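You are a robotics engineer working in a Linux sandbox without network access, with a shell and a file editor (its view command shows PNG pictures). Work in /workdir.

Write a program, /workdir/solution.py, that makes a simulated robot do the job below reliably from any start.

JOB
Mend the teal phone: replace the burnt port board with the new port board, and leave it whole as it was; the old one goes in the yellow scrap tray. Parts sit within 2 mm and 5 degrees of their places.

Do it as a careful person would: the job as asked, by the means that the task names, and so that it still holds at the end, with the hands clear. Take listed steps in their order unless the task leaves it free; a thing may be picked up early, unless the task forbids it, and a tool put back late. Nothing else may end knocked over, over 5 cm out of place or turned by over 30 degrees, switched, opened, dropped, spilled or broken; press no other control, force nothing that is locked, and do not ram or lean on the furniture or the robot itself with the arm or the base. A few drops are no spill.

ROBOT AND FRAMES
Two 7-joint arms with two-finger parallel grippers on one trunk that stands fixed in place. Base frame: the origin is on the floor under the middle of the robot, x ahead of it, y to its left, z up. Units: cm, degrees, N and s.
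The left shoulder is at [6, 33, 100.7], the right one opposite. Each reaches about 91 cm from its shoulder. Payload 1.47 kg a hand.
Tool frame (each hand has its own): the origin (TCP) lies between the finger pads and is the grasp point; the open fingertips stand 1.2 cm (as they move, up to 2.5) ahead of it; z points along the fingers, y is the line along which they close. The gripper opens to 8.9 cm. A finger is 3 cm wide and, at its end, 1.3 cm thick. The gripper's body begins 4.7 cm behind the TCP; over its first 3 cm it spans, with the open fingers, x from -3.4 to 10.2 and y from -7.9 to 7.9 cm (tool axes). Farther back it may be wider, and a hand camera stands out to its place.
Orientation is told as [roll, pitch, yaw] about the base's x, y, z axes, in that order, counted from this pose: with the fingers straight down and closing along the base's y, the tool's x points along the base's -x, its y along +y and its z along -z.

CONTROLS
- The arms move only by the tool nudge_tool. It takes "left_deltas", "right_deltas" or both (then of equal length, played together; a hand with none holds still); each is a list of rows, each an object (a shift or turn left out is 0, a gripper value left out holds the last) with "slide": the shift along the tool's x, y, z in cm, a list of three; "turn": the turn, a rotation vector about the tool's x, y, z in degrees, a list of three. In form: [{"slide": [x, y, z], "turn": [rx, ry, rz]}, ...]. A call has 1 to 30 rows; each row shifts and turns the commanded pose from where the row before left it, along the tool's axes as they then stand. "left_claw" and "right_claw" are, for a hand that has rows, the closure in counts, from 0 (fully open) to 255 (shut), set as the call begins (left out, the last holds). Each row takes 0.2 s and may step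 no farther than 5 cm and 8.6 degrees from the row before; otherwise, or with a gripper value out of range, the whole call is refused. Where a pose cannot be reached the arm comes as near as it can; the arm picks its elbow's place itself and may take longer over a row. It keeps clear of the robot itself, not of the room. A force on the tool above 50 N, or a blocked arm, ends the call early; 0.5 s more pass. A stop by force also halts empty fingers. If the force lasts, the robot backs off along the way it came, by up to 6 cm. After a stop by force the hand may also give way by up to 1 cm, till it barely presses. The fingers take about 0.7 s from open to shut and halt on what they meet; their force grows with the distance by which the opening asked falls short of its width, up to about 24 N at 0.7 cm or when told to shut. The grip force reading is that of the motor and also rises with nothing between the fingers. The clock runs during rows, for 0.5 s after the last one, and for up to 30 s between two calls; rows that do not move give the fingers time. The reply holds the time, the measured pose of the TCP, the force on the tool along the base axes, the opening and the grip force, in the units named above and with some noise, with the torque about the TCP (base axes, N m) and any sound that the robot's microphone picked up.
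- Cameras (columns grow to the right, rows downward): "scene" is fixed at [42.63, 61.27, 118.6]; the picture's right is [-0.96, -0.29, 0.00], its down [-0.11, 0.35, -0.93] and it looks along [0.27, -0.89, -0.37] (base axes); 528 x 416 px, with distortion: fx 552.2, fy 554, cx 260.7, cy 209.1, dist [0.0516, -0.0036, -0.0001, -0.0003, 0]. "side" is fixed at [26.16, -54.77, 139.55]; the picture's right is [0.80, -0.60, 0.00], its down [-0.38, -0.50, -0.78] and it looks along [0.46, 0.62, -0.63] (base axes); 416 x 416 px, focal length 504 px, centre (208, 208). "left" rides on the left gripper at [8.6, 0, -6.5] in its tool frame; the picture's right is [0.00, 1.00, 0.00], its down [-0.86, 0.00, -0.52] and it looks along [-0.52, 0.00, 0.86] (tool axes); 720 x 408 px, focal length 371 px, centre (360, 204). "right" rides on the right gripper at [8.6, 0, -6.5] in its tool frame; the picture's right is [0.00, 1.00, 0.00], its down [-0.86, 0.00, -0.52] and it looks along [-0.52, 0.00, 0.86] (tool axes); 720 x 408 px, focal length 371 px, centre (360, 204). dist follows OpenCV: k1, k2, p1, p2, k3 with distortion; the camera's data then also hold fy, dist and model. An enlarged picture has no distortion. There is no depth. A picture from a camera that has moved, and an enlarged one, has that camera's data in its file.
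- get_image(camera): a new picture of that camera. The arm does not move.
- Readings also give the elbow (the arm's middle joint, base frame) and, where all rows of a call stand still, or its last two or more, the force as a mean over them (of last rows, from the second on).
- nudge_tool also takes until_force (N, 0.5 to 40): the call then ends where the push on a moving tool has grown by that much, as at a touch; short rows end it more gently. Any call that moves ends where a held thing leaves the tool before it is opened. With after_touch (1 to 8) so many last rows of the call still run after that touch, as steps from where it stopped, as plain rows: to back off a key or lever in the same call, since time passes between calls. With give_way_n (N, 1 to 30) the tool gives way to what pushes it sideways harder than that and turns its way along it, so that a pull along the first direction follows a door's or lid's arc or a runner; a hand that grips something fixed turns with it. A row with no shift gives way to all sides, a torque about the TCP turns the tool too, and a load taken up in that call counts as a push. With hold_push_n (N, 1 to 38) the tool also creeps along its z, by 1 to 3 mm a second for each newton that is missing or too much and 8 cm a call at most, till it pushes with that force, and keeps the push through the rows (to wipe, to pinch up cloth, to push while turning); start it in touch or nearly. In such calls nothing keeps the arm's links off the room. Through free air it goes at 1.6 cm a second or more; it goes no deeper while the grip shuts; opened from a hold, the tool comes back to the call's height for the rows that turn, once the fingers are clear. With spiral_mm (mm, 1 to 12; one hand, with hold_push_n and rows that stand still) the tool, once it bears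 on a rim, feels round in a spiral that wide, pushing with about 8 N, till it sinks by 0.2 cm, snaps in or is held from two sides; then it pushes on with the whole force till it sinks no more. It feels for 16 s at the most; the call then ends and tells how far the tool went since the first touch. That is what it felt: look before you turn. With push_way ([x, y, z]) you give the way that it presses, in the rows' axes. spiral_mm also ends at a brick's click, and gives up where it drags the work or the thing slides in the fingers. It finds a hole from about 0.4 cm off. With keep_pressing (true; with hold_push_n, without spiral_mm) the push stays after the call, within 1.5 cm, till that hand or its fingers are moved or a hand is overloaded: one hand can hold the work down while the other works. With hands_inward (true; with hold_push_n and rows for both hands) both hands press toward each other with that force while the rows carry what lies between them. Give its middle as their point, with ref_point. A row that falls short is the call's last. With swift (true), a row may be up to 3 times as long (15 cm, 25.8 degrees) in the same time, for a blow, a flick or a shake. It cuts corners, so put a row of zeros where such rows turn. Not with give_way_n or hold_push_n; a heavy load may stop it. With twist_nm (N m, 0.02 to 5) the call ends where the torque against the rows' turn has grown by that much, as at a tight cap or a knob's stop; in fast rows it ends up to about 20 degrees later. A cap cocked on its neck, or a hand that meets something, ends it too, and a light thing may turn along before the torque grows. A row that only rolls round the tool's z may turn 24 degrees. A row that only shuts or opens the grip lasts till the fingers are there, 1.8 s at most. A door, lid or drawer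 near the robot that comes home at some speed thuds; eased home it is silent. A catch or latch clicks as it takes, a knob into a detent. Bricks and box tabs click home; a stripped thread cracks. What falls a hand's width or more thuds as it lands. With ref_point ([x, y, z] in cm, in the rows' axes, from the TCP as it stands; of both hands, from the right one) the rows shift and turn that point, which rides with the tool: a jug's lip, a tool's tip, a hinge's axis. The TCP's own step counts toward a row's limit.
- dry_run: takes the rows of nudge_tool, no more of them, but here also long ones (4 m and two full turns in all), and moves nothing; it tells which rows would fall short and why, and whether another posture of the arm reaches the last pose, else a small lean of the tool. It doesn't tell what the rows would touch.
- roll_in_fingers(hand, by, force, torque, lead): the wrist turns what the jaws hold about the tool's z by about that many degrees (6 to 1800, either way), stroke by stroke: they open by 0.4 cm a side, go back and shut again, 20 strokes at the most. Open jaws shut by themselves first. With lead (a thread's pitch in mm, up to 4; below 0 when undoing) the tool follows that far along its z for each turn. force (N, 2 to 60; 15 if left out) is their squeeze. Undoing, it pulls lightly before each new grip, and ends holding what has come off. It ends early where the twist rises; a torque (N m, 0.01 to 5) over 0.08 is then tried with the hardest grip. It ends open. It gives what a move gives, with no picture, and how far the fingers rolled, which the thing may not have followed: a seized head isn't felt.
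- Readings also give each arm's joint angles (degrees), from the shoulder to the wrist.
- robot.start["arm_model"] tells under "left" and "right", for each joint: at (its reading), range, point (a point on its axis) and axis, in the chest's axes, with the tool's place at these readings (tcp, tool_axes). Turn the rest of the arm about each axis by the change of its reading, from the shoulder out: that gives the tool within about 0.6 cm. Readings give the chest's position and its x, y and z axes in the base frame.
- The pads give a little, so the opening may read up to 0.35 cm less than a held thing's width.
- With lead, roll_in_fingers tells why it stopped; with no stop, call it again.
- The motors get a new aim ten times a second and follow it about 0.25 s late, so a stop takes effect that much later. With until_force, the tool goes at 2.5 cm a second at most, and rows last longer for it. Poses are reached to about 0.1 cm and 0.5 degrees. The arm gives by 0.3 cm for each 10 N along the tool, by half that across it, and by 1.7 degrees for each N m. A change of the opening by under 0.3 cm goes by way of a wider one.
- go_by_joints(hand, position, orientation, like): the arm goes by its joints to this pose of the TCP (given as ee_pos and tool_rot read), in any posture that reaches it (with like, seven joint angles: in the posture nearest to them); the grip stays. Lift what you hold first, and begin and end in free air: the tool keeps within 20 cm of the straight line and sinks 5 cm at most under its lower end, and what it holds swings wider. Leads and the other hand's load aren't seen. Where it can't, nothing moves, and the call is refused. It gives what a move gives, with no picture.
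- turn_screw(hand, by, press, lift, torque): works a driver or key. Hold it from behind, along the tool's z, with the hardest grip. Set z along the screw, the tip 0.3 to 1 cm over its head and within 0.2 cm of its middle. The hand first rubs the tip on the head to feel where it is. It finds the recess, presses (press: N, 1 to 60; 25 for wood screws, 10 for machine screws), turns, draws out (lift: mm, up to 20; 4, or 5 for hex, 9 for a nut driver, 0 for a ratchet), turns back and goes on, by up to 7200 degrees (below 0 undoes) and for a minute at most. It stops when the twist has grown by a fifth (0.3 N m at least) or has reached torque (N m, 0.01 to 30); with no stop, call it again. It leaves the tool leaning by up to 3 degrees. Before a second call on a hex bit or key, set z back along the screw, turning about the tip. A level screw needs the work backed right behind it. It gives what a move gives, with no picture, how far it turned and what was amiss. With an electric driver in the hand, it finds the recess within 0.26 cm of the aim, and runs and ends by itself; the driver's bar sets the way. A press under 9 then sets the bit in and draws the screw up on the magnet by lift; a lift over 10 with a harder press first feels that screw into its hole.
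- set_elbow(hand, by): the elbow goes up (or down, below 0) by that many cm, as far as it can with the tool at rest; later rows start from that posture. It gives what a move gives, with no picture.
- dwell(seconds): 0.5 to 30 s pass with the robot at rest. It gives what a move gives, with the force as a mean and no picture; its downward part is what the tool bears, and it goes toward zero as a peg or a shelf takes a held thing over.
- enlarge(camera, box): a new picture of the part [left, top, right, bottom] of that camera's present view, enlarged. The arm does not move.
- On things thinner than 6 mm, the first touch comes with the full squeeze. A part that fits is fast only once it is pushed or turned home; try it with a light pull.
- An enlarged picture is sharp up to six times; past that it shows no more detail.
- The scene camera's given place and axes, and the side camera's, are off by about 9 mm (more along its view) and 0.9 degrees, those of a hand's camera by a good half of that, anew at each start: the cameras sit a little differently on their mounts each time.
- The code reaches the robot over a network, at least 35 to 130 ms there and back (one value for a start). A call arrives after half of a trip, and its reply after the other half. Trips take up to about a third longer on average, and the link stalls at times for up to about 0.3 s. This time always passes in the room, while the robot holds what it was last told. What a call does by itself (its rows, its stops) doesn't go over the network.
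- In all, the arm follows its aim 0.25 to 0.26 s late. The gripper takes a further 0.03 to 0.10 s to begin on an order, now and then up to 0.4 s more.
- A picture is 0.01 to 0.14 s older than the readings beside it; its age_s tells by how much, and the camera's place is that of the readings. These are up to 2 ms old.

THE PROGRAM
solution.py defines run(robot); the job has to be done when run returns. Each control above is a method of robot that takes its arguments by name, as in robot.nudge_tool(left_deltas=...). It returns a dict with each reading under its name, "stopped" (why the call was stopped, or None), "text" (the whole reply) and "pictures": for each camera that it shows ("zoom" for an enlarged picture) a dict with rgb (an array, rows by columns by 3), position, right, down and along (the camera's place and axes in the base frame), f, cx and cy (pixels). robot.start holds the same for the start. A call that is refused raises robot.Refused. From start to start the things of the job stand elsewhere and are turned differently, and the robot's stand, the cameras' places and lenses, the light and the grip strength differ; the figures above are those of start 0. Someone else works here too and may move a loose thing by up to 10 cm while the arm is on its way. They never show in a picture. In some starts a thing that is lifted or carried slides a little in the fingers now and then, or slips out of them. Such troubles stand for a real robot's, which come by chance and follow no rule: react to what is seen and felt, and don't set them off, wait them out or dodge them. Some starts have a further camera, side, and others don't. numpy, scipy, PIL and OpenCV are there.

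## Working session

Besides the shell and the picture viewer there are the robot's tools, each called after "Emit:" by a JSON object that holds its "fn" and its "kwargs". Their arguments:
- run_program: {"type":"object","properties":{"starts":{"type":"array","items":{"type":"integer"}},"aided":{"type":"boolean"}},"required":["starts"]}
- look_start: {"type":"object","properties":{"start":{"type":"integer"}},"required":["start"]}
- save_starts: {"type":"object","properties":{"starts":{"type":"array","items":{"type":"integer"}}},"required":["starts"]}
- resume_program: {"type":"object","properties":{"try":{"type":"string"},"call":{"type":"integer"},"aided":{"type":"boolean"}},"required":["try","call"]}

Start 0 reads:
clock: 0.0
left_ee_pos: [44.32, 13.34, 104.01]
left_tool_rot: [0.0, 0.0, 0.0]
left_wrist_force: [0.2, 0.7, -0.3]
left_torque: [-0.02, 0.0, -0.01]
left_gripper_width: 8.88
left_gripper_force: 0.0
left_joint angles: [52.6, -10.3, -23.3, 115.0, -4.2, 74.5, -149.2]
left_elbow: [7.45, 34.76, 130.23]
right_ee_pos: [42.66, -17.95, 106.63]
right_tool_rot: [0.0, -0.1, 0.0]
right_wrist_force: [0.0, -0.1, 0.1]
right_torque: [-0.04, 0.01, 0.02]
right_gripper_width: 8.86
right_gripper_force: 0.0
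right_joint angles: [83.2, -27.1, -48.4, 116.4, -20.2, 82.8, -139.3]
right_elbow: [8.72, -43.48, 128.43]
chest position: [0.01, 0.0, 100.71]
chest axes: [[1.0, 0.0004, 0.0], [-0.0004, 1.0, 0.0], [0.0, 0.0, 1.0]]
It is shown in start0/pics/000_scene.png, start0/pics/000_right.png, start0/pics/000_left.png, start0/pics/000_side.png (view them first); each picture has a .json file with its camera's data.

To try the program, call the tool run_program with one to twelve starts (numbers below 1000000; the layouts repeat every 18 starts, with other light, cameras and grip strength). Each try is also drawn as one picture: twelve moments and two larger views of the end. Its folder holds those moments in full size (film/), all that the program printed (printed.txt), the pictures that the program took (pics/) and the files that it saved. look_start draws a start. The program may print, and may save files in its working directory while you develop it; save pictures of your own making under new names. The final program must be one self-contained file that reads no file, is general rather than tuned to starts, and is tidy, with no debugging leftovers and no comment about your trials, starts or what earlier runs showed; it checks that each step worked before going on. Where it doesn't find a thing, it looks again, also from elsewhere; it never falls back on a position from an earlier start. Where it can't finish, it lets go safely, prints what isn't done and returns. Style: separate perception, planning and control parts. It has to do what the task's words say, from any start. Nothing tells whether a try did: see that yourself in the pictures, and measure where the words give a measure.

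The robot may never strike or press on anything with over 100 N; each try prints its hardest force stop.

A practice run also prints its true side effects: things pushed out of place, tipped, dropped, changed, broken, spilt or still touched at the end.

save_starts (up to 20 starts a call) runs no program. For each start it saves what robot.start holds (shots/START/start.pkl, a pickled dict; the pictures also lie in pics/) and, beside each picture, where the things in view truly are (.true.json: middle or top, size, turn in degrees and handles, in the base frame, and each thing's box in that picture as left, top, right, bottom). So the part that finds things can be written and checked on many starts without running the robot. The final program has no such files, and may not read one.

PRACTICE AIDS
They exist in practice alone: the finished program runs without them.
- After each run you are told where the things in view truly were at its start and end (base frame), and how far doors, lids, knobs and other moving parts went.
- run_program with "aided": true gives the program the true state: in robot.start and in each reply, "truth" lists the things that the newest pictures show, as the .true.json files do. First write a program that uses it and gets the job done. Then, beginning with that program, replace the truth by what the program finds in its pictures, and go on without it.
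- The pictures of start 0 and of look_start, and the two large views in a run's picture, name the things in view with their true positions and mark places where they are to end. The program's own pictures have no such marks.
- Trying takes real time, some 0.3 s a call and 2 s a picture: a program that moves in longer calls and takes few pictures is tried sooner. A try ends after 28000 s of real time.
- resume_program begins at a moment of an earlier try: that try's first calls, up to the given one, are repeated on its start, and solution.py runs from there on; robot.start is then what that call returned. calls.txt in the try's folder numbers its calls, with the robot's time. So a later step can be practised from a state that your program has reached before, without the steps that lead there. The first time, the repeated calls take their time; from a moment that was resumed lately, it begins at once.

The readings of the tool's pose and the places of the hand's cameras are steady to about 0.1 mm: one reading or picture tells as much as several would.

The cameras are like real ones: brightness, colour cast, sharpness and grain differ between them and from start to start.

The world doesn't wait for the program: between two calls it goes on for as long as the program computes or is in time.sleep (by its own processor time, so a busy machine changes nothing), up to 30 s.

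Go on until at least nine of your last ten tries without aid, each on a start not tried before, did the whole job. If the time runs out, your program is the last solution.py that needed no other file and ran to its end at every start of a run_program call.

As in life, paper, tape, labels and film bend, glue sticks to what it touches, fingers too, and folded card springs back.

```bash
cd /workdir; ls -laR . | head -60; cat start0/pics/*.json; nproc; free -g; python3 -V; pip list 2>/dev/null
```

```text
.:
total 16
drwxr-xr-x  4 agent agent 4096 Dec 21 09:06 .
drwxr-xr-x 22 root  root  4096 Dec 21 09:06 ..
drwxr-xr-x  2 agent agent 4096 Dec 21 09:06 pics
drwxr-xr-x  3 agent agent 4096 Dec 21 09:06 start0

./pics:
total 8
drwxr-xr-x 2 agent agent 4096 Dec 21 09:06 .
drwxr-xr-x 4 agent agent 4096 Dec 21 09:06 ..

./start0:
total 12
drwxr-xr-x 3 agent agent 4096 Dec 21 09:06 .
drwxr-xr-x 4 agent agent 4096 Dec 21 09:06 ..
drwxr-xr-x 2 agent agent 4096 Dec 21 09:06 pics

./start0/pics:
total 1232
drwxr-xr-x 2 agent agent   4096 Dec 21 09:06 .
drwxr-xr-x 3 agent agent   4096 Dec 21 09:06 ..
-rw-r--r-- 1 agent agent    195 Jan  1  1970 000_left.json
-rw-r--r-- 1 agent agent 327752 Jan  1  1970 000_left.png
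-rw-r--r-- 1 agent agent    194 Jan  1  1970 000_right.json
-rw-r--r-- 1 agent agent 346279 Jan  1  1970 000_right.png
-rw-r--r-- 1 agent agent    274 Jan  1  1970 000_scene.json
-rw-r--r-- 1 agent agent 310503 Jan  1  1970 000_scene.png
-rw-r--r-- 1 agent agent    196 Jan  1  1970 000_side.json
-rw-r--r-- 1 agent agent 243762 Jan  1  1970 000_side.png
{"position": [35.65, 13.39, 110.47], "right": [-0.0009, 1.0, -0.0008], "down": [0.8559, 0.0012, 0.5171], "along": [0.5171, -0.0002, -0.8559], "f": 370.7, "cx": 360.0, "cy": 204.0, "age_s": 0.038}{"position": [34.07, -17.98, 113.18], "right": [-0.0003, 1.0, -0.0012], "down": [0.8554, 0.0009, 0.518], "along": [0.518, -0.0008, -0.8554], "f": 370.7, "cx": 360.0, "cy": 204.0, "age_s": 0.035}{"position": [42.63, 61.27, 118.6], "right": [-0.9566, -0.2915, 0.0], "down": [-0.1068, 0.3506, -0.9304], "along": [0.2712, -0.89, -0.3665], "f": 552.2, "cx": 260.7, "cy": 209.1, "fy": 554.0, "dist": [0.0516, -0.0036, -0.0001, -0.0003, 0], "model": "radial", "age_s": 0.032}{"position": [26.16, -54.77, 139.55], "right": [0.8013, -0.5983, 0.0], "down": [-0.3767, -0.5044, -0.777], "along": [0.4649, 0.6226, -0.6295], "f": 503.6, "cx": 208.0, "cy": 208.0, "age_s": 0.024}2
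               total        used        free      shared  buff/cache   available
Mem:               3           0           3           0           0           3
Swap:              0           0           0
Python 3.13.15
```

View /workdir/start0/pics/000_scene.png

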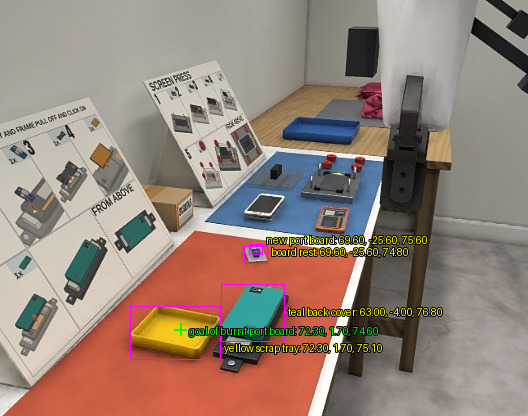

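View /workdir/start0/pics/000_right.png

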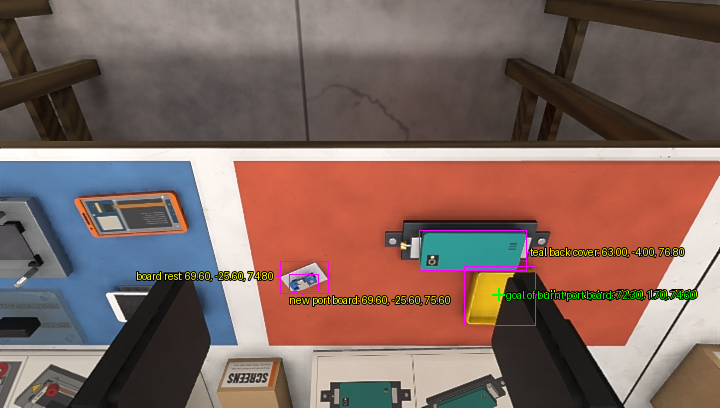

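View /workdir/start0/pics/000_left.png

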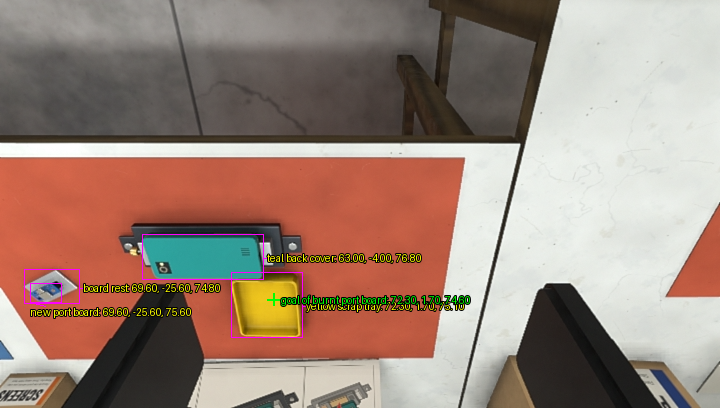

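View /workdir/start0/pics/000_side.png

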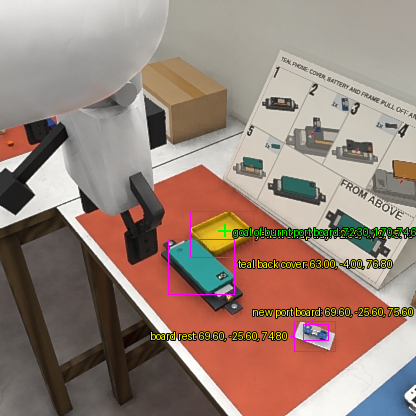

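Emit:
{"fn": "save_starts", "kwargs": {"starts": [0,1,2,3,4,5,6,7,8,9,10,11,12,13,14,15,16,17]}}

```text
shots/0: start.pkl, pics/000_scene.true.json, pics/000_right.true.json, pics/000_left.true.json, pics/000_side.true.json
shots/1: start.pkl, pics/000_scene.true.json, pics/000_right.true.json, pics/000_left.true.json, pics/000_side.true.json
shots/2: start.pkl, pics/000_scene.true.json, pics/000_right.true.json, pics/000_left.true.json, pics/000_side.true.json
shots/3: start.pkl, pics/000_scene.true.json, pics/000_right.true.json, pics/000_left.true.json, pics/000_side.true.json
shots/4: start.pkl, pics/000_scene.true.json, pics/000_right.true.json, pics/000_left.true.json, pics/000_side.true.json
shots/5: start.pkl, pics/000_scene.true.json, pics/000_right.true.json, pics/000_left.true.json, pics/000_side.true.json
shots/6: start.pkl, pics/000_scene.true.json, pics/000_right.true.json, pics/000_left.true.json, pics/000_side.true.json
shots/7: start.pkl, pics/000_scene.true.json, pics/000_right.true.json, pics/000_left.true.json, pics/000_side.true.json
shots/8: start.pkl, pics/000_scene.true.json, pics/000_right.true.json, pics/000_left.true.json, pics/000_side.true.json
shots/9: start.pkl, pics/000_scene.true.json, pics/000_right.true.json, pics/000_left.true.json, pics/000_side.true.json
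shots/10: start.pkl, pics/000_scene.true.json, pics/000_right.true.json, pics/000_left.true.json, pics/000_side.true.json
shots/11: start.pkl, pics/000_scene.true.json, pics/000_right.true.json, pics/000_left.true.json, pics/000_side.true.json
shots/12: start.pkl, pics/000_scene.true.json, pics/000_right.true.json, pics/000_left.true.json, pics/000_side.true.json
shots/13: start.pkl, pics/000_scene.true.json, pics/000_right.true.json, pics/000_left.true.json, pics/000_side.true.json
shots/14: start.pkl, pics/000_scene.true.json, pics/000_right.true.json, pics/000_left.true.json, pics/000_side.true.json
shots/15: start.pkl, pics/000_scene.true.json, pics/000_right.true.json, pics/000_left.true.json, pics/000_side.true.json
shots/16: start.pkl, pics/000_scene.true.json, pics/000_right.true.json, pics/000_left.true.json, pics/000_side.true.json
shots/17: start.pkl, pics/000_scene.true.json, pics/000_right.true.json, pics/000_left.true.json, pics/000_side.true.json
```

```bash
cd /workdir; ls -R shots | head -40; cat shots/0/pics/*.true.json; python3 -c "
import pickle
d=pickle.load(open('shots/0/start.pkl','rb'))
for k,v in d.items():
    if k=='pictures':
        for c,p in v.items(): print(c,{a:(b if a!='rgb' else b.shape) for a,b in p.items()})
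    else: print(k,v)
"; python3 -c "
import numpy,scipy,cv2,PIL;print(numpy.__version__,scipy.__version__,cv2.__version__,PIL.__version__)"; python3 -c "import matplotlib"
```

```text
shots:
0
1
10
11
12
13
14
15
16
17
2
3
4
5
6
7
8
9

shots/0:
pics
start.pkl

shots/0/pics:
000_left.json
000_left.png
000_left.true.json
000_right.json
000_right.png
000_right.true.json
000_scene.json
000_scene.png
000_scene.true.json
000_side.json
000_side.png
000_side.true.json

shots/1:
pics
{"time_s": 0.0, "things": [{"name": "new port board", "centre": [69.6, -25.6, 75.6], "size": [1.6, 3.8, 0.4], "yaw": 27.0, "tilt": 0, "foot_top_z": [75.4, 75.8], "box": [30, 283, 61, 302]}, {"name": "teal back cover", "centre": [63.0, -4.0, 76.8], "size": [12.4, 5.8, 0.8], "yaw": -90.0, "tilt": 0, "foot_top_z": [76.4, 77.2], "box": [142, 234, 263, 279]}, {"name": "scrap", "top": [72.3, 1.7, 74.6], "size": [9.4, 7.4], "yaw": -1.0}, {"name": "yellow scrap tray", "centre": [72.3, 1.7, 75.1], "size": [10.0, 8.0, 1.8], "yaw": -1.0, "tilt": 0, "foot_top_z": [74.2, 76.0], "box": [231, 272, 302, 337]}, {"name": "board rest", "centre": [69.6, -25.6, 74.8], "size": [5.8, 3.4, 1.2], "yaw": -63.0, "tilt": 0, "foot_top_z": [74.2, 75.4], "box": [24, 269, 79, 303]}]}{"time_s": 0.0, "things": [{"name": "new port board", "centre": [69.6, -25.6, 75.6], "size": [1.6, 3.8, 0.4], "yaw": 27.0, "tilt": 0, "foot_top_z": [75.4, 75.8], "box": [289, 274, 318, 291]}, {"name": "teal back cover", "centre": [63.0, -4.0, 76.8], "size": [12.4, 5.8, 0.8], "yaw": -90.0, "tilt": 0, "foot_top_z": [76.4, 77.2], "box": [419, 230, 526, 270]}, {"name": "scrap", "top": [72.3, 1.7, 74.6], "size": [9.4, 7.4], "yaw": -1.0}, {"name": "yellow scrap tray", "centre": [72.3, 1.7, 75.1], "size": [10.0, 8.0, 1.8], "yaw": -1.0, "tilt": 0, "foot_top_z":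 [74.2, 76.0], "box": [464, 266, 535, 325]}, {"name": "board rest", "centre": [69.6, -25.6, 74.8], "size": [5.8, 3.4, 1.2], "yaw": -63.0, "tilt": 0, "foot_top_z": [74.2, 75.4], "box": [280, 261, 328, 293]}]}{"time_s": 0.0, "things": [{"name": "new port board", "centre": [69.6, -25.6, 75.6], "size": [1.6, 3.8, 0.4], "yaw": 27.0, "tilt": 0, "foot_top_z": [75.4, 75.8], "box": [249, 244, 262, 254]}, {"name": "teal back cover", "centre": [63.0, -4.0, 76.8], "size": [12.4, 5.8, 0.8], "yaw": -90.0, "tilt": 0, "foot_top_z": [76.4, 77.2], "box": [221, 284, 284, 341]}, {"name": "scrap", "top": [72.3, 1.7, 74.6], "size": [9.4, 7.4], "yaw": -1.0}, {"name": "yellow scrap tray", "centre": [72.3, 1.7, 75.1], "size": [10.0, 8.0, 1.8], "yaw": -1.0, "tilt": 0, "foot_top_z": [74.2, 76.0], "box": [130, 306, 220, 359]}, {"name": "board rest", "centre": [69.6, -25.6, 74.8], "size": [5.8, 3.4, 1.2], "yaw": -63.0, "tilt": 0, "foot_top_z": [74.2, 75.4], "box": [244, 246, 267, 263]}]}{"time_s": 0.0, "things": [{"name": "new port board", "centre": [69.6, -25.6, 75.6], "size": [1.6, 3.8, 0.4], "yaw": 27.0, "tilt": 0, "foot_top_z": [75.4, 75.8], "box": [303, 324, 328, 340]}, {"name": "teal back cover", "centre": [63.0, -4.0, 76.8], "size": [12.4, 5.8, 0.8], "yaw": -90.0, "tilt": 0, "foot_top_z": [76.4, 77.2], "box": [168, 239, 234, 294]}, {"name": "scrap", "top": [72.3, 1.7, 74.6], "size": [9.4, 7.4], "yaw": -1.0}, {"name": "yellow scrap tray", "centre": [72.3, 1.7, 75.1], "size": [10.0, 8.0, 1.8], "yaw": -1.0, "tilt": 0, "foot_top_z": [74.2, 76.0], "box": [190, 211, 253, 257]}, {"name": "board rest", "centre": [69.6, -25.6, 74.8], "size": [5.8, 3.4, 1.2], "yaw": -63.0, "tilt": 0, "foot_top_z": [74.2, 75.4], "box": [294, 321, 335, 351]}]}stopped None
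text clock: 0.0
left_ee_pos: [44.32, 13.34, 104.01]
left_tool_rot: [0.0, 0.0, 0.0]
left_wrist_force: [0.2, 0.7, -0.3]
left_torque: [-0.02, 0.0, -0.01]
left_gripper_width: 8.88
left_gripper_force: 0.0
left_joint angles: [52.6, -10.3, -23.3, 115.0, -4.2, 74.5, -149.2]
left_elbow: [7.45, 34.76, 130.23]
right_ee_pos: [42.66, -17.95, 106.63]
right_tool_rot: [0.0, -0.1, 0.0]
right_wrist_force: [0.0, -0.1, 0.1]
right_torque: [-0.04, 0.01, 0.02]
right_gripper_width: 8.86
right_gripper_force: 0.0
right_joint angles: [83.2, -27.1, -48.4, 116.4, -20.2, 82.8, -139.3]
right_elbow: [8.72, -43.48, 128.43]
chest position: [0.01, 0.0, 100.71]
chest axes: [[1.0, 0.0004, 0.0], [-0.0004, 1.0, 0.0], [0.0, 0.0, 1.0]]
clock 0.0
left_ee_pos [44.32, 13.34, 104.01]
left_tool_rot [0.0, 0.0, 0.0]
left_wrist_force [0.2, 0.7, -0.3]
left_torque [-0.02, 0.0, -0.01]
left_gripper_width 8.88
left_gripper_force 0.0
left_joint angles [52.6, -10.3, -23.3, 115.0, -4.2, 74.5, -149.2]
left_elbow [7.45, 34.76, 130.23]
right_ee_pos [42.66, -17.95, 106.63]
right_tool_rot [0.0, -0.1, 0.0]
right_wrist_force [0.0, -0.1, 0.1]
right_torque [-0.04, 0.01, 0.02]
right_gripper_width 8.86
right_gripper_force 0.0
right_joint angles [83.2, -27.1, -48.4, 116.4, -20.2, 82.8, -139.3]
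right_elbow [8.72, -43.48, 128.43]
chest position [0.01, 0.0, 100.71]
chest axes [[1.0, 0.0004, 0.0], [-0.0004, 1.0, 0.0], [0.0, 0.0, 1.0]]
scene {'position': array([ 42.63,  61.27, 118.6 ]), 'right': array([-0.9566, -0.2915,  0.    ]), 'down': array([-0.1068,  0.3506, -0.9304]), 'along': array([ 0.2712, -0.89  , -0.3665]), 'f': 552.2, 'cx': 260.7, 'cy': 209.1, 'fy': 554.0, 'dist': array([ 0.0516, -0.0036, -0.0001, -0.0003,  0.    ]), 'model': 'radial', 'age_s': 0.032, 'rgb': (416, 528, 3)}
right {'position': array([ 34.07, -17.98, 113.18]), 'right': array([-3.0e-04,  1.0e+00, -1.2e-03]), 'down': array([0.8554, 0.0009, 0.518 ]), 'along': array([ 5.180e-01, -8.000e-04, -8.554e-01]), 'f': 370.7, 'cx': 360.0, 'cy': 204.0, 'age_s': 0.035, 'rgb': (408, 720, 3)}
left {'position': array([ 35.65,  13.39, 110.47]), 'right': array([-9.e-04,  1.e+00, -8.e-04]), 'down': array([0.8559, 0.0012, 0.5171]), 'along': array([ 5.171e-01, -2.000e-04, -8.559e-01]), 'f': 370.7, 'cx': 360.0, 'cy': 204.0, 'age_s': 0.038, 'rgb': (408, 720, 3)}
side {'position': array([ 26.16, -54.77, 139.55]), 'right': array([ 0.8013, -0.5983,  0.    ]), 'down': array([-0.3767, -0.5044, -0.777 ]), 'along': array([ 0.4649,  0.6226, -0.6295]), 'f': 503.6, 'cx': 208.0, 'cy': 208.0, 'age_s': 0.024, 'rgb': (416, 416, 3)}
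arm_model {'left': {'at': [52.57, -10.26, -23.28, 114.97, -4.19, 74.51, -149.24], 'range': [[-175.0, 175.0], [-116.0, 118.0], [-175.0, 175.0], [-3.0, 181.0], [-175.0, 175.0], [-95.0, 178.0], [-175.0, 175.0]], 'point': [[6.0, 33.0, 0.0], [6.0, 33.0, 0.0], [2.83, 37.14, 28.83], [7.36, 34.64, 29.69], [37.79, 17.19, 27.99], [37.79, 17.19, 27.99], [44.32, 13.31, 18.29]], 'axis': [[0.0, 0.0, -1.0], [0.7941, 0.6078, 0.0], [0.1083, -0.1415, -0.984], [0.4931, 0.8671, -0.0704], [-0.8282, 0.4927, 0.2671], [0.5112, 0.8594, 0.0], [0.0001, 0.0, 1.0]], 'slides': [False, False, False, False, False, False, False], 'tcp': [44.32, 13.31, 3.31], 'tool_axes': [[-1.0, -0.0003, 0.0001], [-0.0003, 1.0, 0.0], [-0.0001, 0.0, -1.0]]}, 'right': {'at': [83.15, -27.14, -48.41, 116.43, -20.16, 82.78, -139.29], 'range': [[-175.0, 175.0], [-116.0, 118.0], [-175.0, 175.0], [-3.0, 181.0], [-175.0, 175.0], [-95.0, 178.0], [-175.0, 175.0]], 'point': [[6.0, -33.0, 0.0], [6.0, -33.0, 0.0], [4.41, -46.27, 26.07], [8.68, -43.66, 27.66], [36.87, -22.93, 30.6], [36.87, -22.93, 30.6], [42.64, -17.97, 20.91]], 'axis': [[0.0, 0.0, 1.0], [-0.9929, 0.1192, 0.0], [-0.0544, -0.4529, 0.8899], [-0.5797, 0.74, 0.3411], [0.7522, 0.6469, -0.125], [-0.6521, 0.7581, -0.0009], [0.0011, -0.0003, -1.0]], 'slides': [False, False, False, False, False, False, False], 'tcp': [42.65, -17.98, 5.93], 'tool_axes': [[-1.0, 0.0001, -0.0011], [0.0001, 1.0, -0.0003], [0.0011, -0.0003, -1.0]]}}
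2.3.5 1.16.1 4.12.0 12.3.0Traceback (most recent call last):
  File "<string>", line 1, in <module>
    import matplotlib
ModuleNotFoundError: No module named 'matplotlib'
```

```bash
cd /workdir; cat > tools_sum.py <<'E'
import json,pickle,glob,numpy as np
from PIL import Image
for s in range(18):
    d=pickle.load(open(f'shots/{s}/start.pkl','rb'))
    th={}
    for f in glob.glob(f'shots/{s}/pics/*.true.json'):
        for t in json.load(open(f))['things']: th[t['name']]=t
    print('==',s,list(d['pictures']),d['left_ee_pos'],d['right_ee_pos'],d['left_tool_rot'],d['right_tool_rot'],d['chest position'],d['chest axes'][0])
    for n,t in sorted(th.items()):
        if n=='scrap': continue
        print('   ',n,t.get('centre',t.get('top')),t['size'],t['yaw'])
for cam in ['scene','left','right','side']:
  for part in range(2):
    ims=[Image.open(f'shots/{s}/pics/000_{cam}.png') for s in range(part*9,part*9+9)]
    w,h=ims[0].size
    M=Image.new('RGB',(w*3,h*3))
    for i,im in enumerate(ims): M.paste(im,((i%3)*w,(i//3)*h))
    M.save(f'pics/m_{cam}{part}.png')
E
python3 tools_sum.py
```

```text
== 0 ['scene', 'right', 'left', 'side'] [44.32, 13.34, 104.01] [42.66, -17.95, 106.63] [0.0, 0.0, 0.0] [0.0, -0.1, 0.0] [0.01, 0.0, 100.71] [1.0, 0.0004, 0.0]
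    board rest [69.6, -25.6, 74.8] [5.8, 3.4, 1.2] -63.0
    new port board [69.6, -25.6, 75.6] [1.6, 3.8, 0.4] 27.0
    teal back cover [63.0, -4.0, 76.8] [12.4, 5.8, 0.8] -90.0
    yellow scrap tray [72.3, 1.7, 75.1] [10.0, 8.0, 1.8] -1.0
== 1 ['scene', 'right', 'left', 'side'] [45.69, 22.58, 106.93] [45.49, -21.67, 99.5] [0.0, 0.0, 0.0] [0.0, 0.0, 0.0] [-0.0, -0.01, 100.69] [1.0, 0.0004, 0.0]
    board rest [53.3, -13.3, 74.8] [5.8, 3.4, 1.2] -101.0
    new phone screen [69.0, -37.0, 75.6] [12.4, 5.8, 0.5] 90.0
    new port board [53.3, -13.3, 75.6] [1.6, 3.8, 0.4] -11.0
    orange phone [54.0, -36.0, 74.6] [12.4, 5.8, 0.8] -86.0
    screen press [57.5, -56.0, 76.5] [17.2, 12.0, 4.7] -90.0
    screen rest [69.0, -37.0, 74.8] [10.0, 5.6, 1.2] -90.0
    teal back cover [58.0, 6.0, 76.8] [12.4, 5.8, 0.8] -90.0
    yellow scrap tray [63.7, -7.1, 75.1] [10.0, 8.0, 1.8] 43.0
== 2 ['scene', 'right', 'left', 'side'] [41.86, 19.8, 108.21] [43.54, -15.72, 103.34] [0.0, 0.0, 0.0] [0.0, 0.0, 0.0] [0.02, 0.01, 100.7] [1.0, 0.0004, 0.0]
    board rest [52.7, -10.6, 74.8] [5.8, 3.4, 1.2] -83.0
    new phone screen [64.0, -37.0, 75.6] [12.4, 5.8, 0.5] 90.0
    new port board [52.7, -10.6, 75.6] [1.6, 3.8, 0.4] 7.0
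    orange phone [49.0, -36.0, 74.6] [12.4, 5.8, 0.8] -86.0
    screen rest [64.0, -37.0, 74.8] [10.0, 5.6, 1.2] -90.0
    teal back cover [53.0, 6.0, 76.8] [12.4, 5.8, 0.8] -90.0
    yellow scrap tray [65.5, -13.0, 75.1] [10.0, 8.0, 1.8] -90.0
== 3 ['scene', 'right', 'left', 'side'] [42.88, 17.4, 99.78] [43.29, -16.4, 105.48] [0.0, 0.0, 0.0] [0.0, -0.1, 0.0] [0.01, 0.0, 100.69] [1.0, 0.0004, 0.0]
    board rest [63.6, -13.1, 74.8] [5.8, 3.4, 1.2] -97.0
    new port board [63.6, -13.1, 75.6] [1.6, 3.8, 0.4] -7.0
    orange phone [64.0, -36.0, 74.6] [12.4, 5.8, 0.8] -86.0
    teal back cover [68.0, 6.0, 76.8] [12.4, 5.8, 0.8] -90.0
    yellow scrap tray [73.5, -8.8, 75.1] [10.0, 8.0, 1.8] -148.0
== 4 ['scene', 'right', 'left', 'side'] [40.35, 28.12, 107.51] [49.57, -11.18, 103.64] [0.0, 0.0, 0.0] [0.0, 0.0, 0.0] [0.01, 0.01, 100.68] [1.0, 0.0, 0.0]
    board rest [66.8, 0.6, 74.8] [5.8, 3.4, 1.2] -97.0
    new phone screen [79.0, -27.0, 75.6] [12.4, 5.8, 0.5] 90.0
    new port board [66.8, 0.6, 75.6] [1.6, 3.8, 0.4] -7.0
    orange phone [64.0, -26.0, 74.6] [12.4, 5.8, 0.8] -86.0
    screen rest [79.0, -27.0, 74.8] [10.0, 5.6, 1.2] -90.0
    teal back cover [68.0, 16.0, 76.8] [12.4, 5.8, 0.8] -90.0
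== 5 ['scene', 'right', 'left', 'side'] [48.37, 27.39, 101.04] [41.68, -20.14, 105.5] [0.0, 0.0, 0.1] [0.0, -0.1, 0.0] [-0.02, -0.0, 100.71] [1.0, 0.0004, 0.0]
    board rest [62.2, -13.7, 74.8] [5.8, 3.4, 1.2] -65.0
    new port board [62.2, -13.7, 75.6] [1.6, 3.8, 0.4] 25.0
    orange phone [64.0, -36.0, 74.6] [12.4, 5.8, 0.8] -86.0
    teal back cover [68.0, 6.0, 76.8] [12.4, 5.8, 0.8] -90.0
    yellow scrap tray [72.7, -10.1, 75.1] [10.0, 8.0, 1.8] 97.0
== 6 ['scene', 'right', 'left', 'side'] [42.17, 19.05, 100.64] [48.7, -21.93, 99.61] [0.0, 0.0, 0.0] [0.0, 0.0, 0.0] [0.01, 0.01, 100.69] [1.0, 0.0, 0.0]
    board rest [61.0, -20.5, 74.8] [5.8, 3.4, 1.2] -67.0
    new phone screen [79.0, -42.0, 75.6] [12.4, 5.8, 0.5] 90.0
    new port board [61.0, -20.5, 75.6] [1.6, 3.8, 0.4] 23.0
    orange phone [64.0, -41.0, 74.6] [12.4, 5.8, 0.8] -86.0
    screen rest [79.0, -42.0, 74.8] [10.0, 5.6, 1.2] -90.0
    teal back cover [68.0, 1.0, 76.8] [12.4, 5.8, 0.8] -90.0
    yellow scrap tray [74.6, -12.2, 75.1] [10.0, 8.0, 1.8] -158.0
== 7 ['scene', 'right', 'left', 'side'] [43.76, 15.06, 101.22] [45.38, -29.47, 104.03] [0.0, 0.0, 0.0] [0.0, 0.0, 0.0] [0.01, 0.01, 100.7] [1.0, 0.0004, 0.0]
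    board rest [65.5, -31.4, 74.8] [5.8, 3.4, 1.2] -102.0
    new phone screen [69.0, -47.0, 75.6] [12.4, 5.8, 0.5] 90.0
    new port board [65.5, -31.4, 75.6] [1.6, 3.8, 0.4] -12.0
    orange phone [54.0, -46.0, 74.6] [12.4, 5.8, 0.8] -86.0
    screen rest [69.0, -47.0, 74.8] [10.0, 5.6, 1.2] -90.0
    teal back cover [58.0, -4.0, 76.8] [12.4, 5.8, 0.8] -90.0
    yellow scrap tray [65.2, -18.1, 75.1] [10.0, 8.0, 1.8] 34.0
== 8 ['scene', 'right', 'left', 'side'] [42.73, 17.76, 100.69] [42.66, -17.93, 104.9] [0.0, 0.0, 0.0] [0.0, -0.1, 0.0] [-0.01, 0.0, 100.7] [1.0, 0.0004, 0.0]
    board rest [52.8, -11.1, 74.8] [5.8, 3.4, 1.2] -69.0
    new port board [52.8, -11.1, 75.6] [1.6, 3.8, 0.4] 21.0
    orange phone [54.0, -41.0, 74.6] [12.4, 5.8, 0.8] -86.0
    teal back cover [58.0, 1.0, 76.8] [12.4, 5.8, 0.8] -90.0
    yellow scrap tray [70.5, -18.0, 75.1] [10.0, 8.0, 1.8] -90.0
== 9 ['scene', 'right', 'left', 'side'] [42.51, 18.33, 102.42] [43.41, -16.04, 103.64] [0.0, 0.0, 0.1] [0.0, 0.0, 0.0] [-0.0, -0.02, 100.71] [1.0, 0.0004, 0.0]
    board rest [70.3, -5.2, 74.8] [5.8, 3.4, 1.2] -67.0
    new port board [70.3, -5.2, 75.6] [1.6, 3.8, 0.4] 23.0
    orange phone [59.0, -41.0, 74.6] [12.4, 5.8, 0.8] -86.0
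    teal back cover [63.0, 1.0, 76.8] [12.4, 5.8, 0.8] -90.0
    yellow scrap tray [75.5, -18.0, 75.1] [10.0, 8.0, 1.8] -90.0
== 10 ['scene', 'right', 'left', 'side'] [41.89, 19.7, 104.97] [44.57, -12.5, 105.72] [0.0, 0.0, 0.0] [0.0, 0.0, 0.0] [-0.0, 0.0, 100.69] [1.0, 0.0, 0.0]
    new port board [77.1, -13.0, 75.6] [1.6, 3.8, 0.4] -21.0
    orange phone [64.0, -36.0, 74.6] [12.4, 5.8, 0.8] -86.0
    teal back cover [68.0, 6.0, 76.8] [12.4, 5.8, 0.8] -90.0
    yellow scrap tray [74.4, 18.3, 75.1] [10.0, 8.0, 1.8] -52.0
== 11 ['scene', 'right', 'left', 'side'] [38.51, 25.65, 108.54] [44.18, -13.82, 105.6] [0.0, 0.0, 0.0] [0.0, 0.0, 0.0] [0.0, -0.01, 100.71] [1.0, 0.0004, 0.0]
    board rest [64.6, -17.3, 74.8] [5.8, 3.4, 1.2] -99.0
    burnt port board [58.0, 16.0, 76.6] [1.6, 3.8, 0.4] -90.0
    new phone screen [69.0, -32.0, 75.6] [12.4, 5.8, 0.5] 90.0
    new port board [64.6, -17.3, 75.6] [1.6, 3.8, 0.4] -9.0
    orange phone [54.0, -31.0, 74.6] [12.4, 5.8, 0.8] -86.0
    screen rest [69.0, -32.0, 74.8] [10.0, 5.6, 1.2] -90.0
    teal back cover [58.0, 11.0, 76.8] [12.4, 5.8, 0.8] -90.0
== 12 ['scene', 'right', 'left', 'side'] [44.45, 12.89, 105.94] [44.05, -23.19, 106.34] [0.0, 0.0, 0.1] [0.0, 0.0, 0.0] [-0.01, -0.0, 100.69] [1.0, 0.0004, 0.0]
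    board rest [50.4, -12.7, 74.8] [5.8, 3.4, 1.2] -91.0
    new phone screen [69.0, -42.0, 75.6] [12.4, 5.8, 0.5] 90.0
    new port board [50.4, -12.7, 75.6] [1.6, 3.8, 0.4] -1.0
    orange phone [54.0, -41.0, 74.6] [12.4, 5.8, 0.8] -86.0
    screen rest [69.0, -42.0, 74.8] [10.0, 5.6, 1.2] -90.0
    teal back cover [58.0, 1.0, 76.8] [12.4, 5.8, 0.8] -90.0
    yellow scrap tray [64.1, -18.0, 75.1] [10.0, 8.0, 1.8] -8.0
== 13 ['scene', 'right', 'left', 'side'] [41.06, 21.39, 103.54] [43.15, -16.73, 103.71] [0.0, 0.0, 0.0] [0.0, 0.0, 0.0] [-0.02, 0.0, 100.7] [1.0, 0.0004, 0.0]
    board rest [70.3, -13.1, 74.8] [5.8, 3.4, 1.2] -129.0
    new port board [70.3, -13.1, 75.6] [1.6, 3.8, 0.4] -39.0
    orange phone [64.0, -31.0, 74.6] [12.4, 5.8, 0.8] -86.0
    teal back cover [68.0, 11.0, 76.8] [12.4, 5.8, 0.8] -90.0
== 14 ['scene', 'right', 'left', 'side'] [44.01, 14.3, 101.36] [44.18, -25.95, 99.93] [0.0, 0.0, 0.0] [0.0, 0.0, 0.0] [0.01, 0.01, 100.69] [1.0, 0.0004, 0.0]
    board rest [59.0, -26.9, 74.8] [5.8, 3.4, 1.2] -107.0
    new phone screen [69.0, -47.0, 75.6] [12.4, 5.8, 0.5] 90.0
    new port board [59.0, -26.9, 75.6] [1.6, 3.8, 0.4] -17.0
    orange phone [54.0, -46.0, 74.6] [12.4, 5.8, 0.8] -86.0
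    screen rest [69.0, -47.0, 74.8] [10.0, 5.6, 1.2] -90.0
    teal back cover [58.0, -4.0, 76.8] [12.4, 5.8, 0.8] -90.0
    yellow scrap tray [67.8, -3.8, 75.1] [10.0, 8.0, 1.8] 142.0
== 15 ['scene', 'right', 'left', 'side'] [38.55, 25.63, 106.02] [60.07, -20.79, 98.64] [0.0, 0.0, 0.1] [0.0, 0.0, 0.0] [0.01, 0.01, 100.68] [1.0, 0.0004, 0.0]
    board rest [55.6, -3.9, 74.8] [5.8, 3.4, 1.2] -117.0
    clear press plate [72.3, -53.0, 76.0] [14.0, 11.2, 3.6] -90.0
    new phone screen [69.0, -32.0, 75.6] [12.4, 5.8, 0.5] 90.0
    new port board [55.6, -3.9, 75.6] [1.6, 3.8, 0.4] -27.0
    orange phone [54.0, -31.0, 74.6] [12.4, 5.8, 0.8] -86.0
    press leaflet [89.9, -51.0, 87.3] [42.0, 19.3, 26.5] -90.0
    screen carton [90.0, -20.0, 77.0] [9.0, 15.0, 6.0] -88.0
    screen press [57.5, -51.0, 76.5] [17.2, 12.0, 4.7] -90.0
    screen rest [69.0, -32.0, 74.8] [10.0, 5.6, 1.2] -90.0
    teal back cover [58.0, 11.0, 76.8] [12.4, 5.8, 0.8] -90.0
    yellow scrap tray [70.5, -8.0, 75.1] [10.0, 8.0, 1.8] -90.0
== 16 ['scene', 'right', 'left', 'side'] [37.01, 12.77, 107.39] [47.57, -24.31, 101.66] [0.0, 0.0, 0.0] [0.0, 0.0, 0.0] [0.01, -0.01, 100.69] [1.0, 0.0, 0.0]
    board rest [60.9, -20.8, 74.8] [5.8, 3.4, 1.2] -78.0
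    burnt port board [63.0, 6.0, 76.6] [1.6, 3.8, 0.4] -90.0
    new phone screen [74.0, -42.0, 75.6] [12.4, 5.8, 0.5] 90.0
    new port board [60.9, -20.8, 75.6] [1.6, 3.8, 0.4] 12.0
    orange phone [59.0, -41.0, 74.6] [12.4, 5.8, 0.8] -86.0
    screen rest [74.0, -42.0, 74.8] [10.0, 5.6, 1.2] -90.0
    teal back cover [63.0, 1.0, 76.8] [12.4, 5.8, 0.8] -90.0
    yellow scrap tray [75.5, -18.0, 75.1] [10.0, 8.0, 1.8] -90.0
== 17 ['scene', 'right', 'left', 'side'] [39.97, 23.34, 106.7] [37.96, -9.72, 107.91] [0.0, 0.0, 0.0] [0.0, 0.0, 0.0] [-0.02, 0.02, 100.7] [1.0, 0.0, 0.0]
    board rest [60.8, -6.7, 74.8] [5.8, 3.4, 1.2] -122.0
    new port board [60.8, -6.7, 75.6] [1.6, 3.8, 0.4] -32.0
    orange phone [59.0, -31.0, 74.6] [12.4, 5.8, 0.8] -86.0
    teal back cover [63.0, 11.0, 76.8] [12.4, 5.8, 0.8] -90.0
```

View /workdir/pics/m_scene0.png

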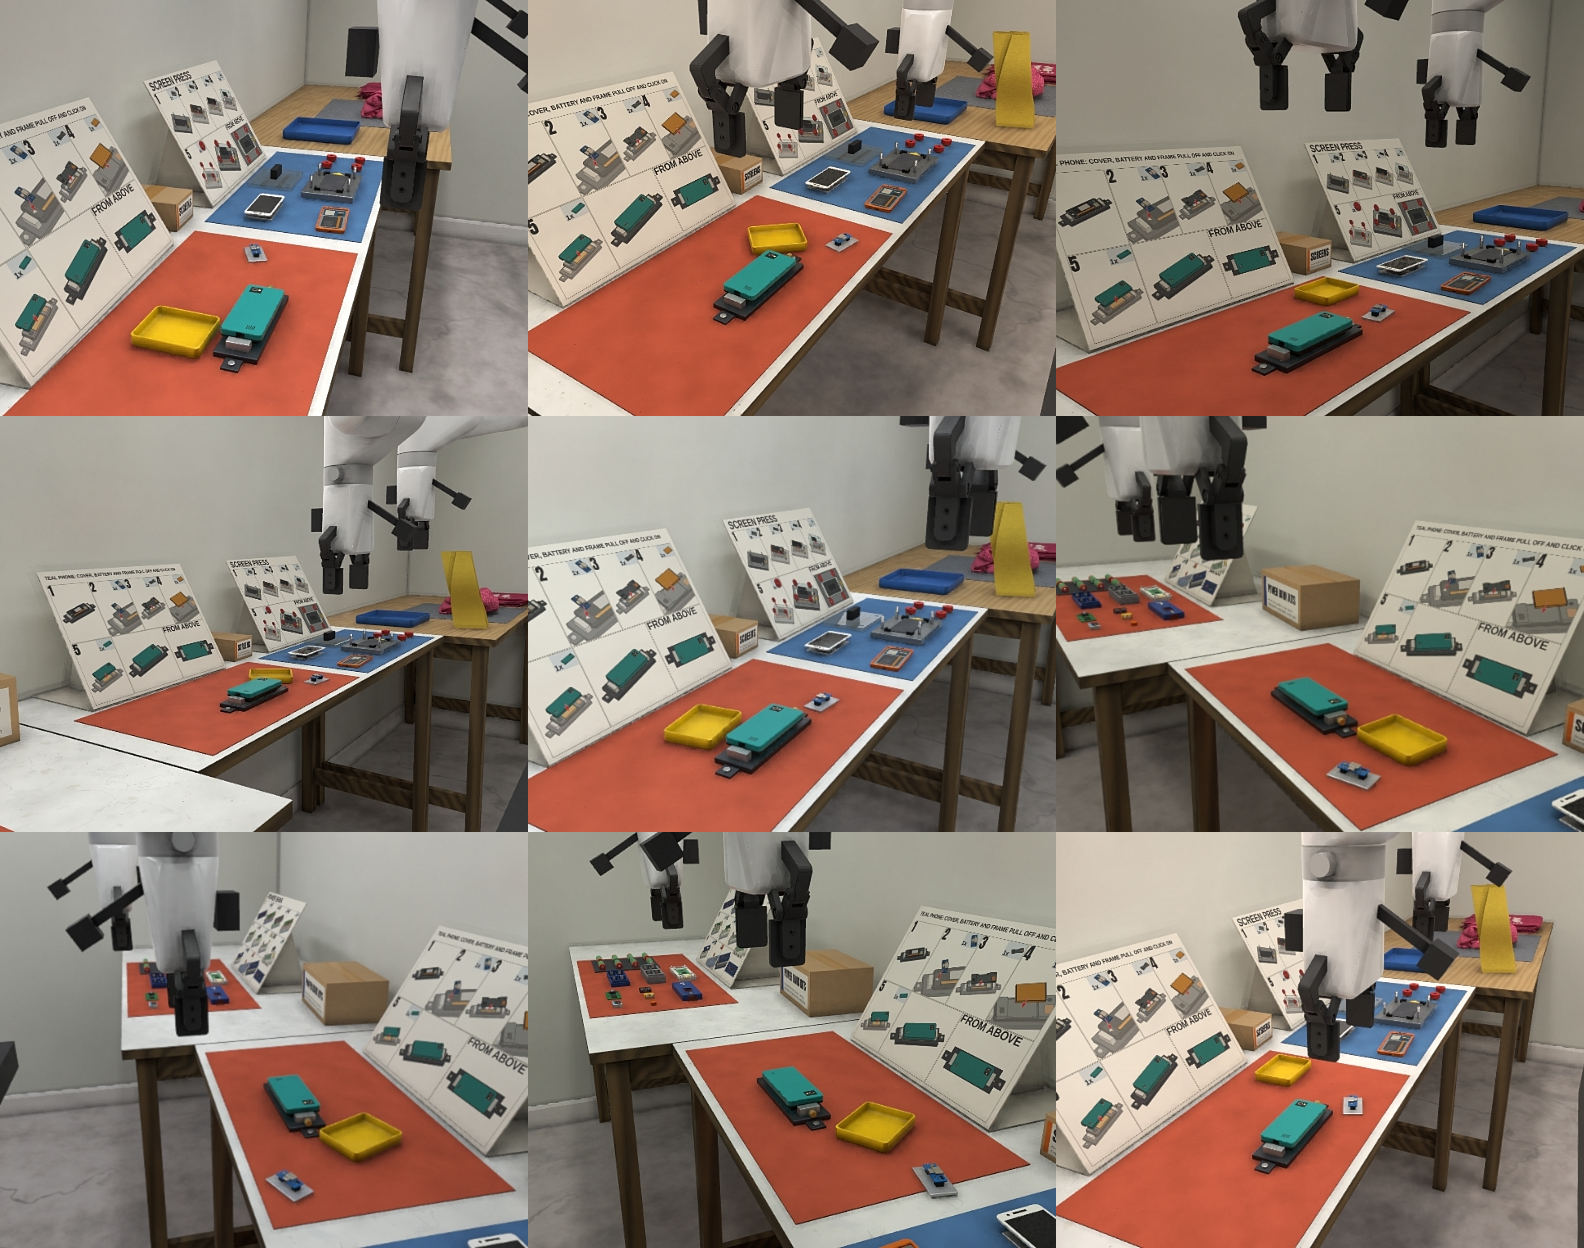

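View /workdir/pics/m_right0.png

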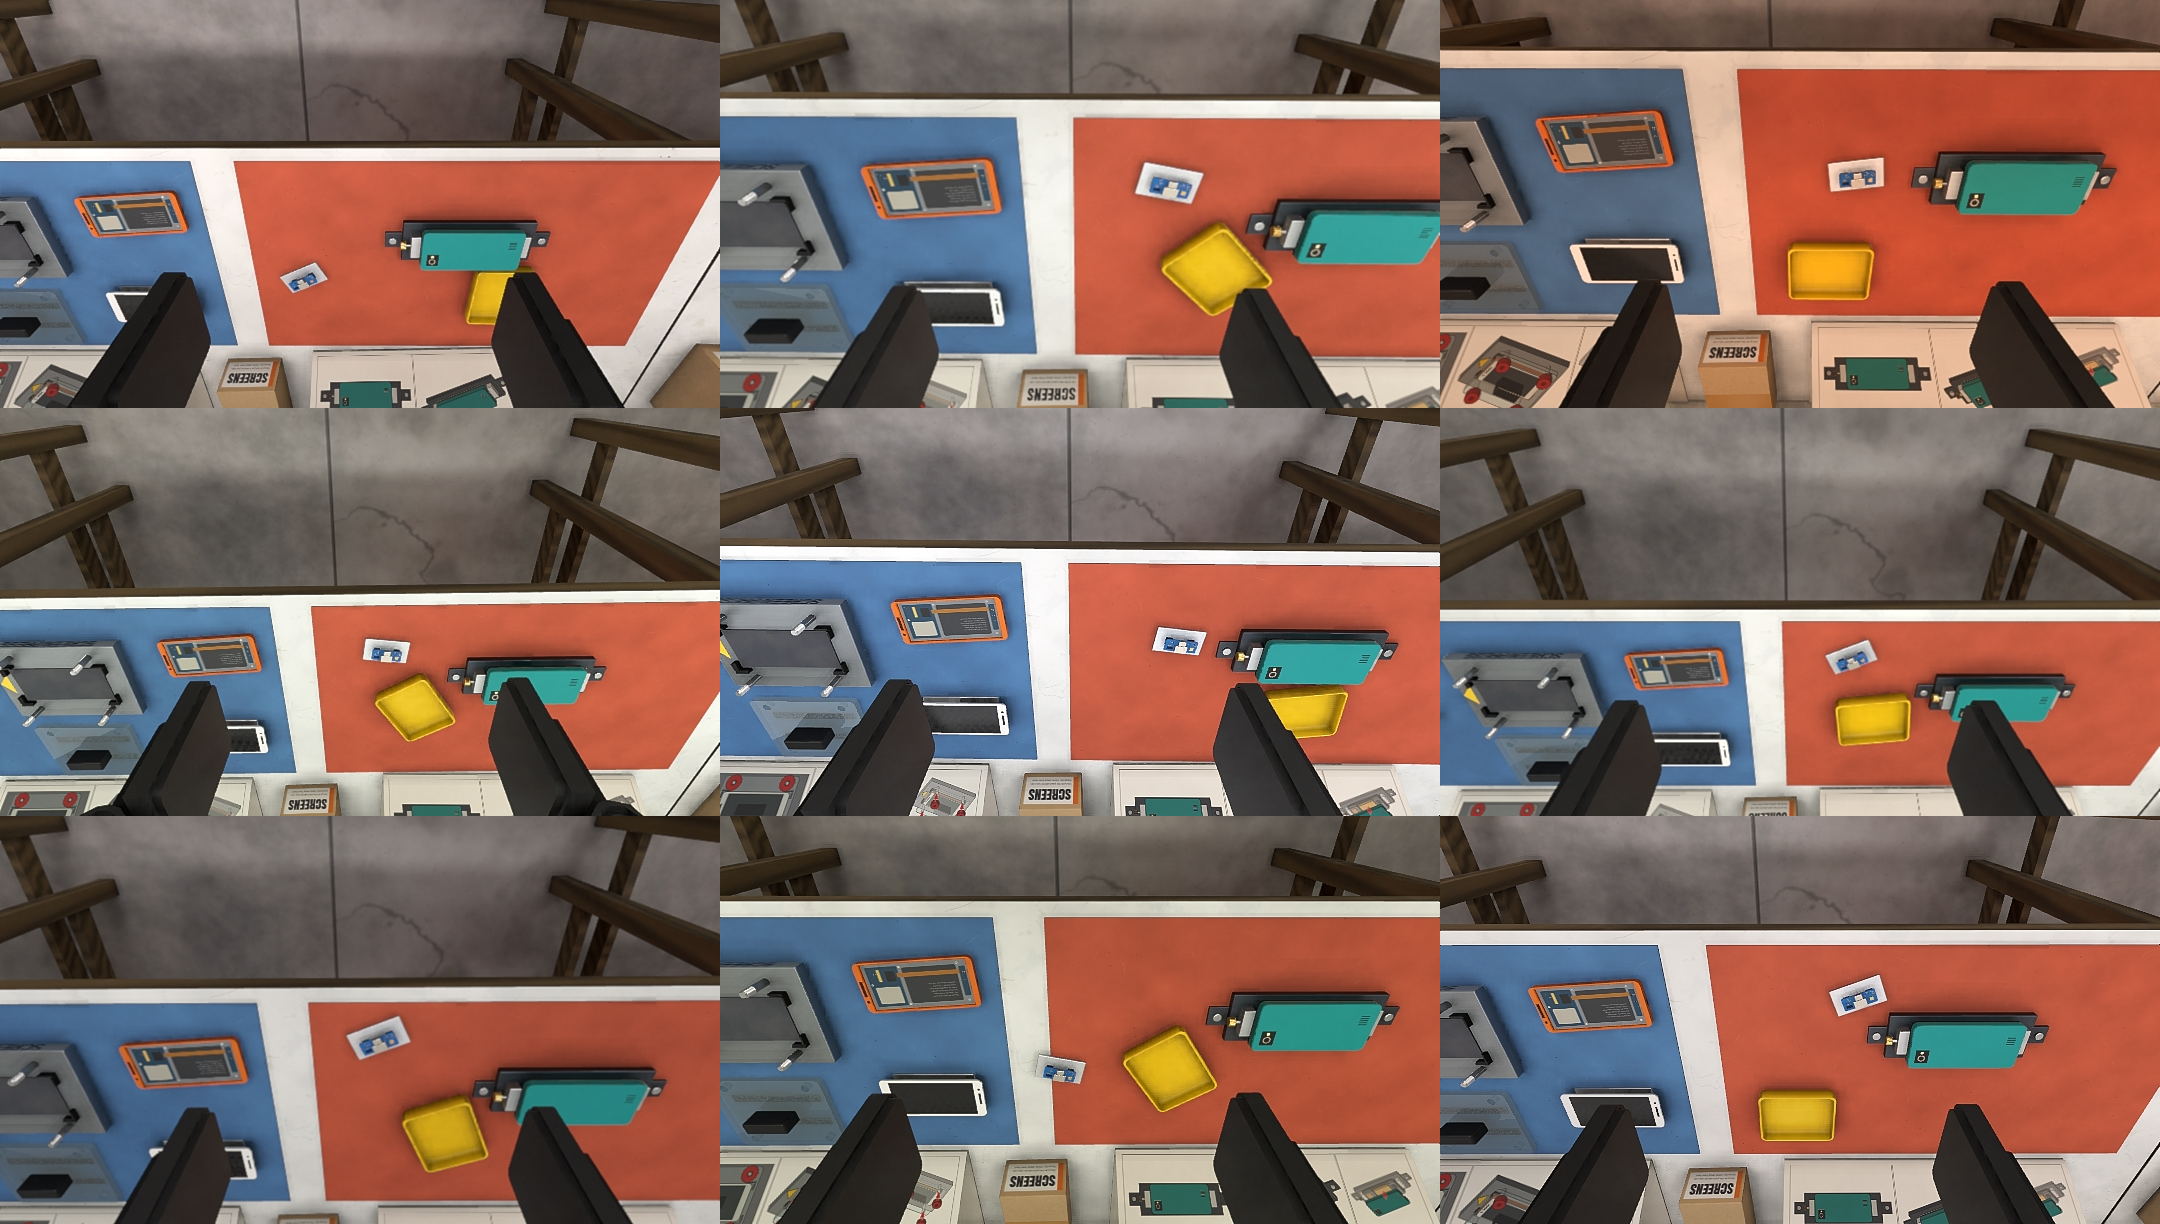

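```bash
cd /workdir; cat > solution.py <<'E'
import numpy as np
from PIL import Image
def run(robot):
    r=robot.enlarge(camera='side',box=[220,40,416,236])
    print(r['text'])
    r=robot.enlarge(camera='side',box=[240,50,340,150])
    r=robot.enlarge(camera='side',box=[316,70,416,170])
    r=robot.enlarge(camera='scene',box=[0,70,180,390])
    r=robot.enlarge(camera='right',box=[370,190,570,310])
    print(r['text'])
    print({k:(v if k!='rgb' else v.shape) for k,v in r['pictures']['zoom'].items()})
    print(robot.start.keys())
    print(robot.start.get('truth'))
    print([m for m in dir(robot) if not m.startswith('_')])
E
```

```text
(no output)
```

Emit:
{"fn": "run_program", "kwargs": {"starts": [0], "aided": true}}

```text
start 0: the program ran to its end; ended at 1 s after 5 calls; force stops 0; side effects: none; picture: runs/002_start0/film.png
truly, at the start (base frame, cm): new port board middle [69.6, -25.6, 75.6], turned 27.0 degrees; teal back cover middle [63.0, -4.0, 76.8], turned -90.0 degrees; scrap top [72.3, 1.7, 74.6], turned -1.0 degrees; yellow scrap tray middle [72.3, 1.7, 75.1], turned -1.0 degrees; board rest middle [69.6, -25.6, 74.8], turned -63.0 degrees
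truly, at the end (base frame, cm): new port board middle [69.6, -25.6, 75.6], turned 27.0 degrees; teal back cover middle [63.0, -4.0, 76.8], turned -90.0 degrees; scrap top [72.3, 1.7, 74.6], turned -1.0 degrees; yellow scrap tray middle [72.3, 1.7, 75.1], turned -1.0 degrees; board rest middle [69.6, -25.6, 74.8], turned -63.0 degrees
2.12 times; it has an f, cx and cy of its own
3.40 times; it has an f, cx and cy of its own
{'position': array([ 34.06, -17.99, 113.17]), 'right': array([-1.0e-04,  1.0e+00, -1.3e-03]), 'down': array([8.554e-01, 8.000e-04, 5.180e-01]), 'along': array([ 0.518 , -0.001 , -0.8554]), 'f': 1260.5, 'cx': -14.0, 'cy': 47.6, 'age_s': 0.018, 'rgb': (408, 720, 3)}
dict_keys(['stopped', 'text', 'clock', 'left_ee_pos', 'left_tool_rot', 'left_wrist_force', 'left_torque', 'left_gripper_width', 'left_gripper_force', 'left_joint angles', 'left_elbow', 'right_ee_pos', 'right_tool_rot', 'right_wrist_force', 'right_torque', 'right_gripper_width', 'right_gripper_force', 'right_joint angles', 'right_elbow', 'chest position', 'chest axes', 'truth', 'pictures', 'arm_model'])
[{'name': 'new port board', 'centre': [69.6, -25.6, 75.6], 'size': [1.6, 3.8, 0.4], 'yaw': 27.0, 'tilt': 0, 'foot_top_z': [75.4, 75.8]}, {'name': 'teal back cover', 'centre': [63.0, -4.0, 76.8], 'size': [12.4, 5.8, 0.8], 'yaw': -90.0, 'tilt': 0, 'foot_top_z': [76.4, 77.2]}, {'name': 'scrap', 'top': [72.3, 1.7, 74.6], 'size': [9.4, 7.4], 'yaw': -1.0}, {'name': 'yellow scrap tray', 'centre': [72.3, 1.7, 75.1], 'size': [10.0, 8.0, 1.8], 'yaw': -1.0, 'tilt': 0, 'foot_top_z': [74.2, 76.0]}, {'name': 'board rest', 'centre': [69.6, -25.6, 74.8], 'size': [5.8, 3.4, 1.2], 'yaw': -63.0, 'tilt': 0, 'foot_top_z': [74.2, 75.4]}]
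['Refused', 'start']
```

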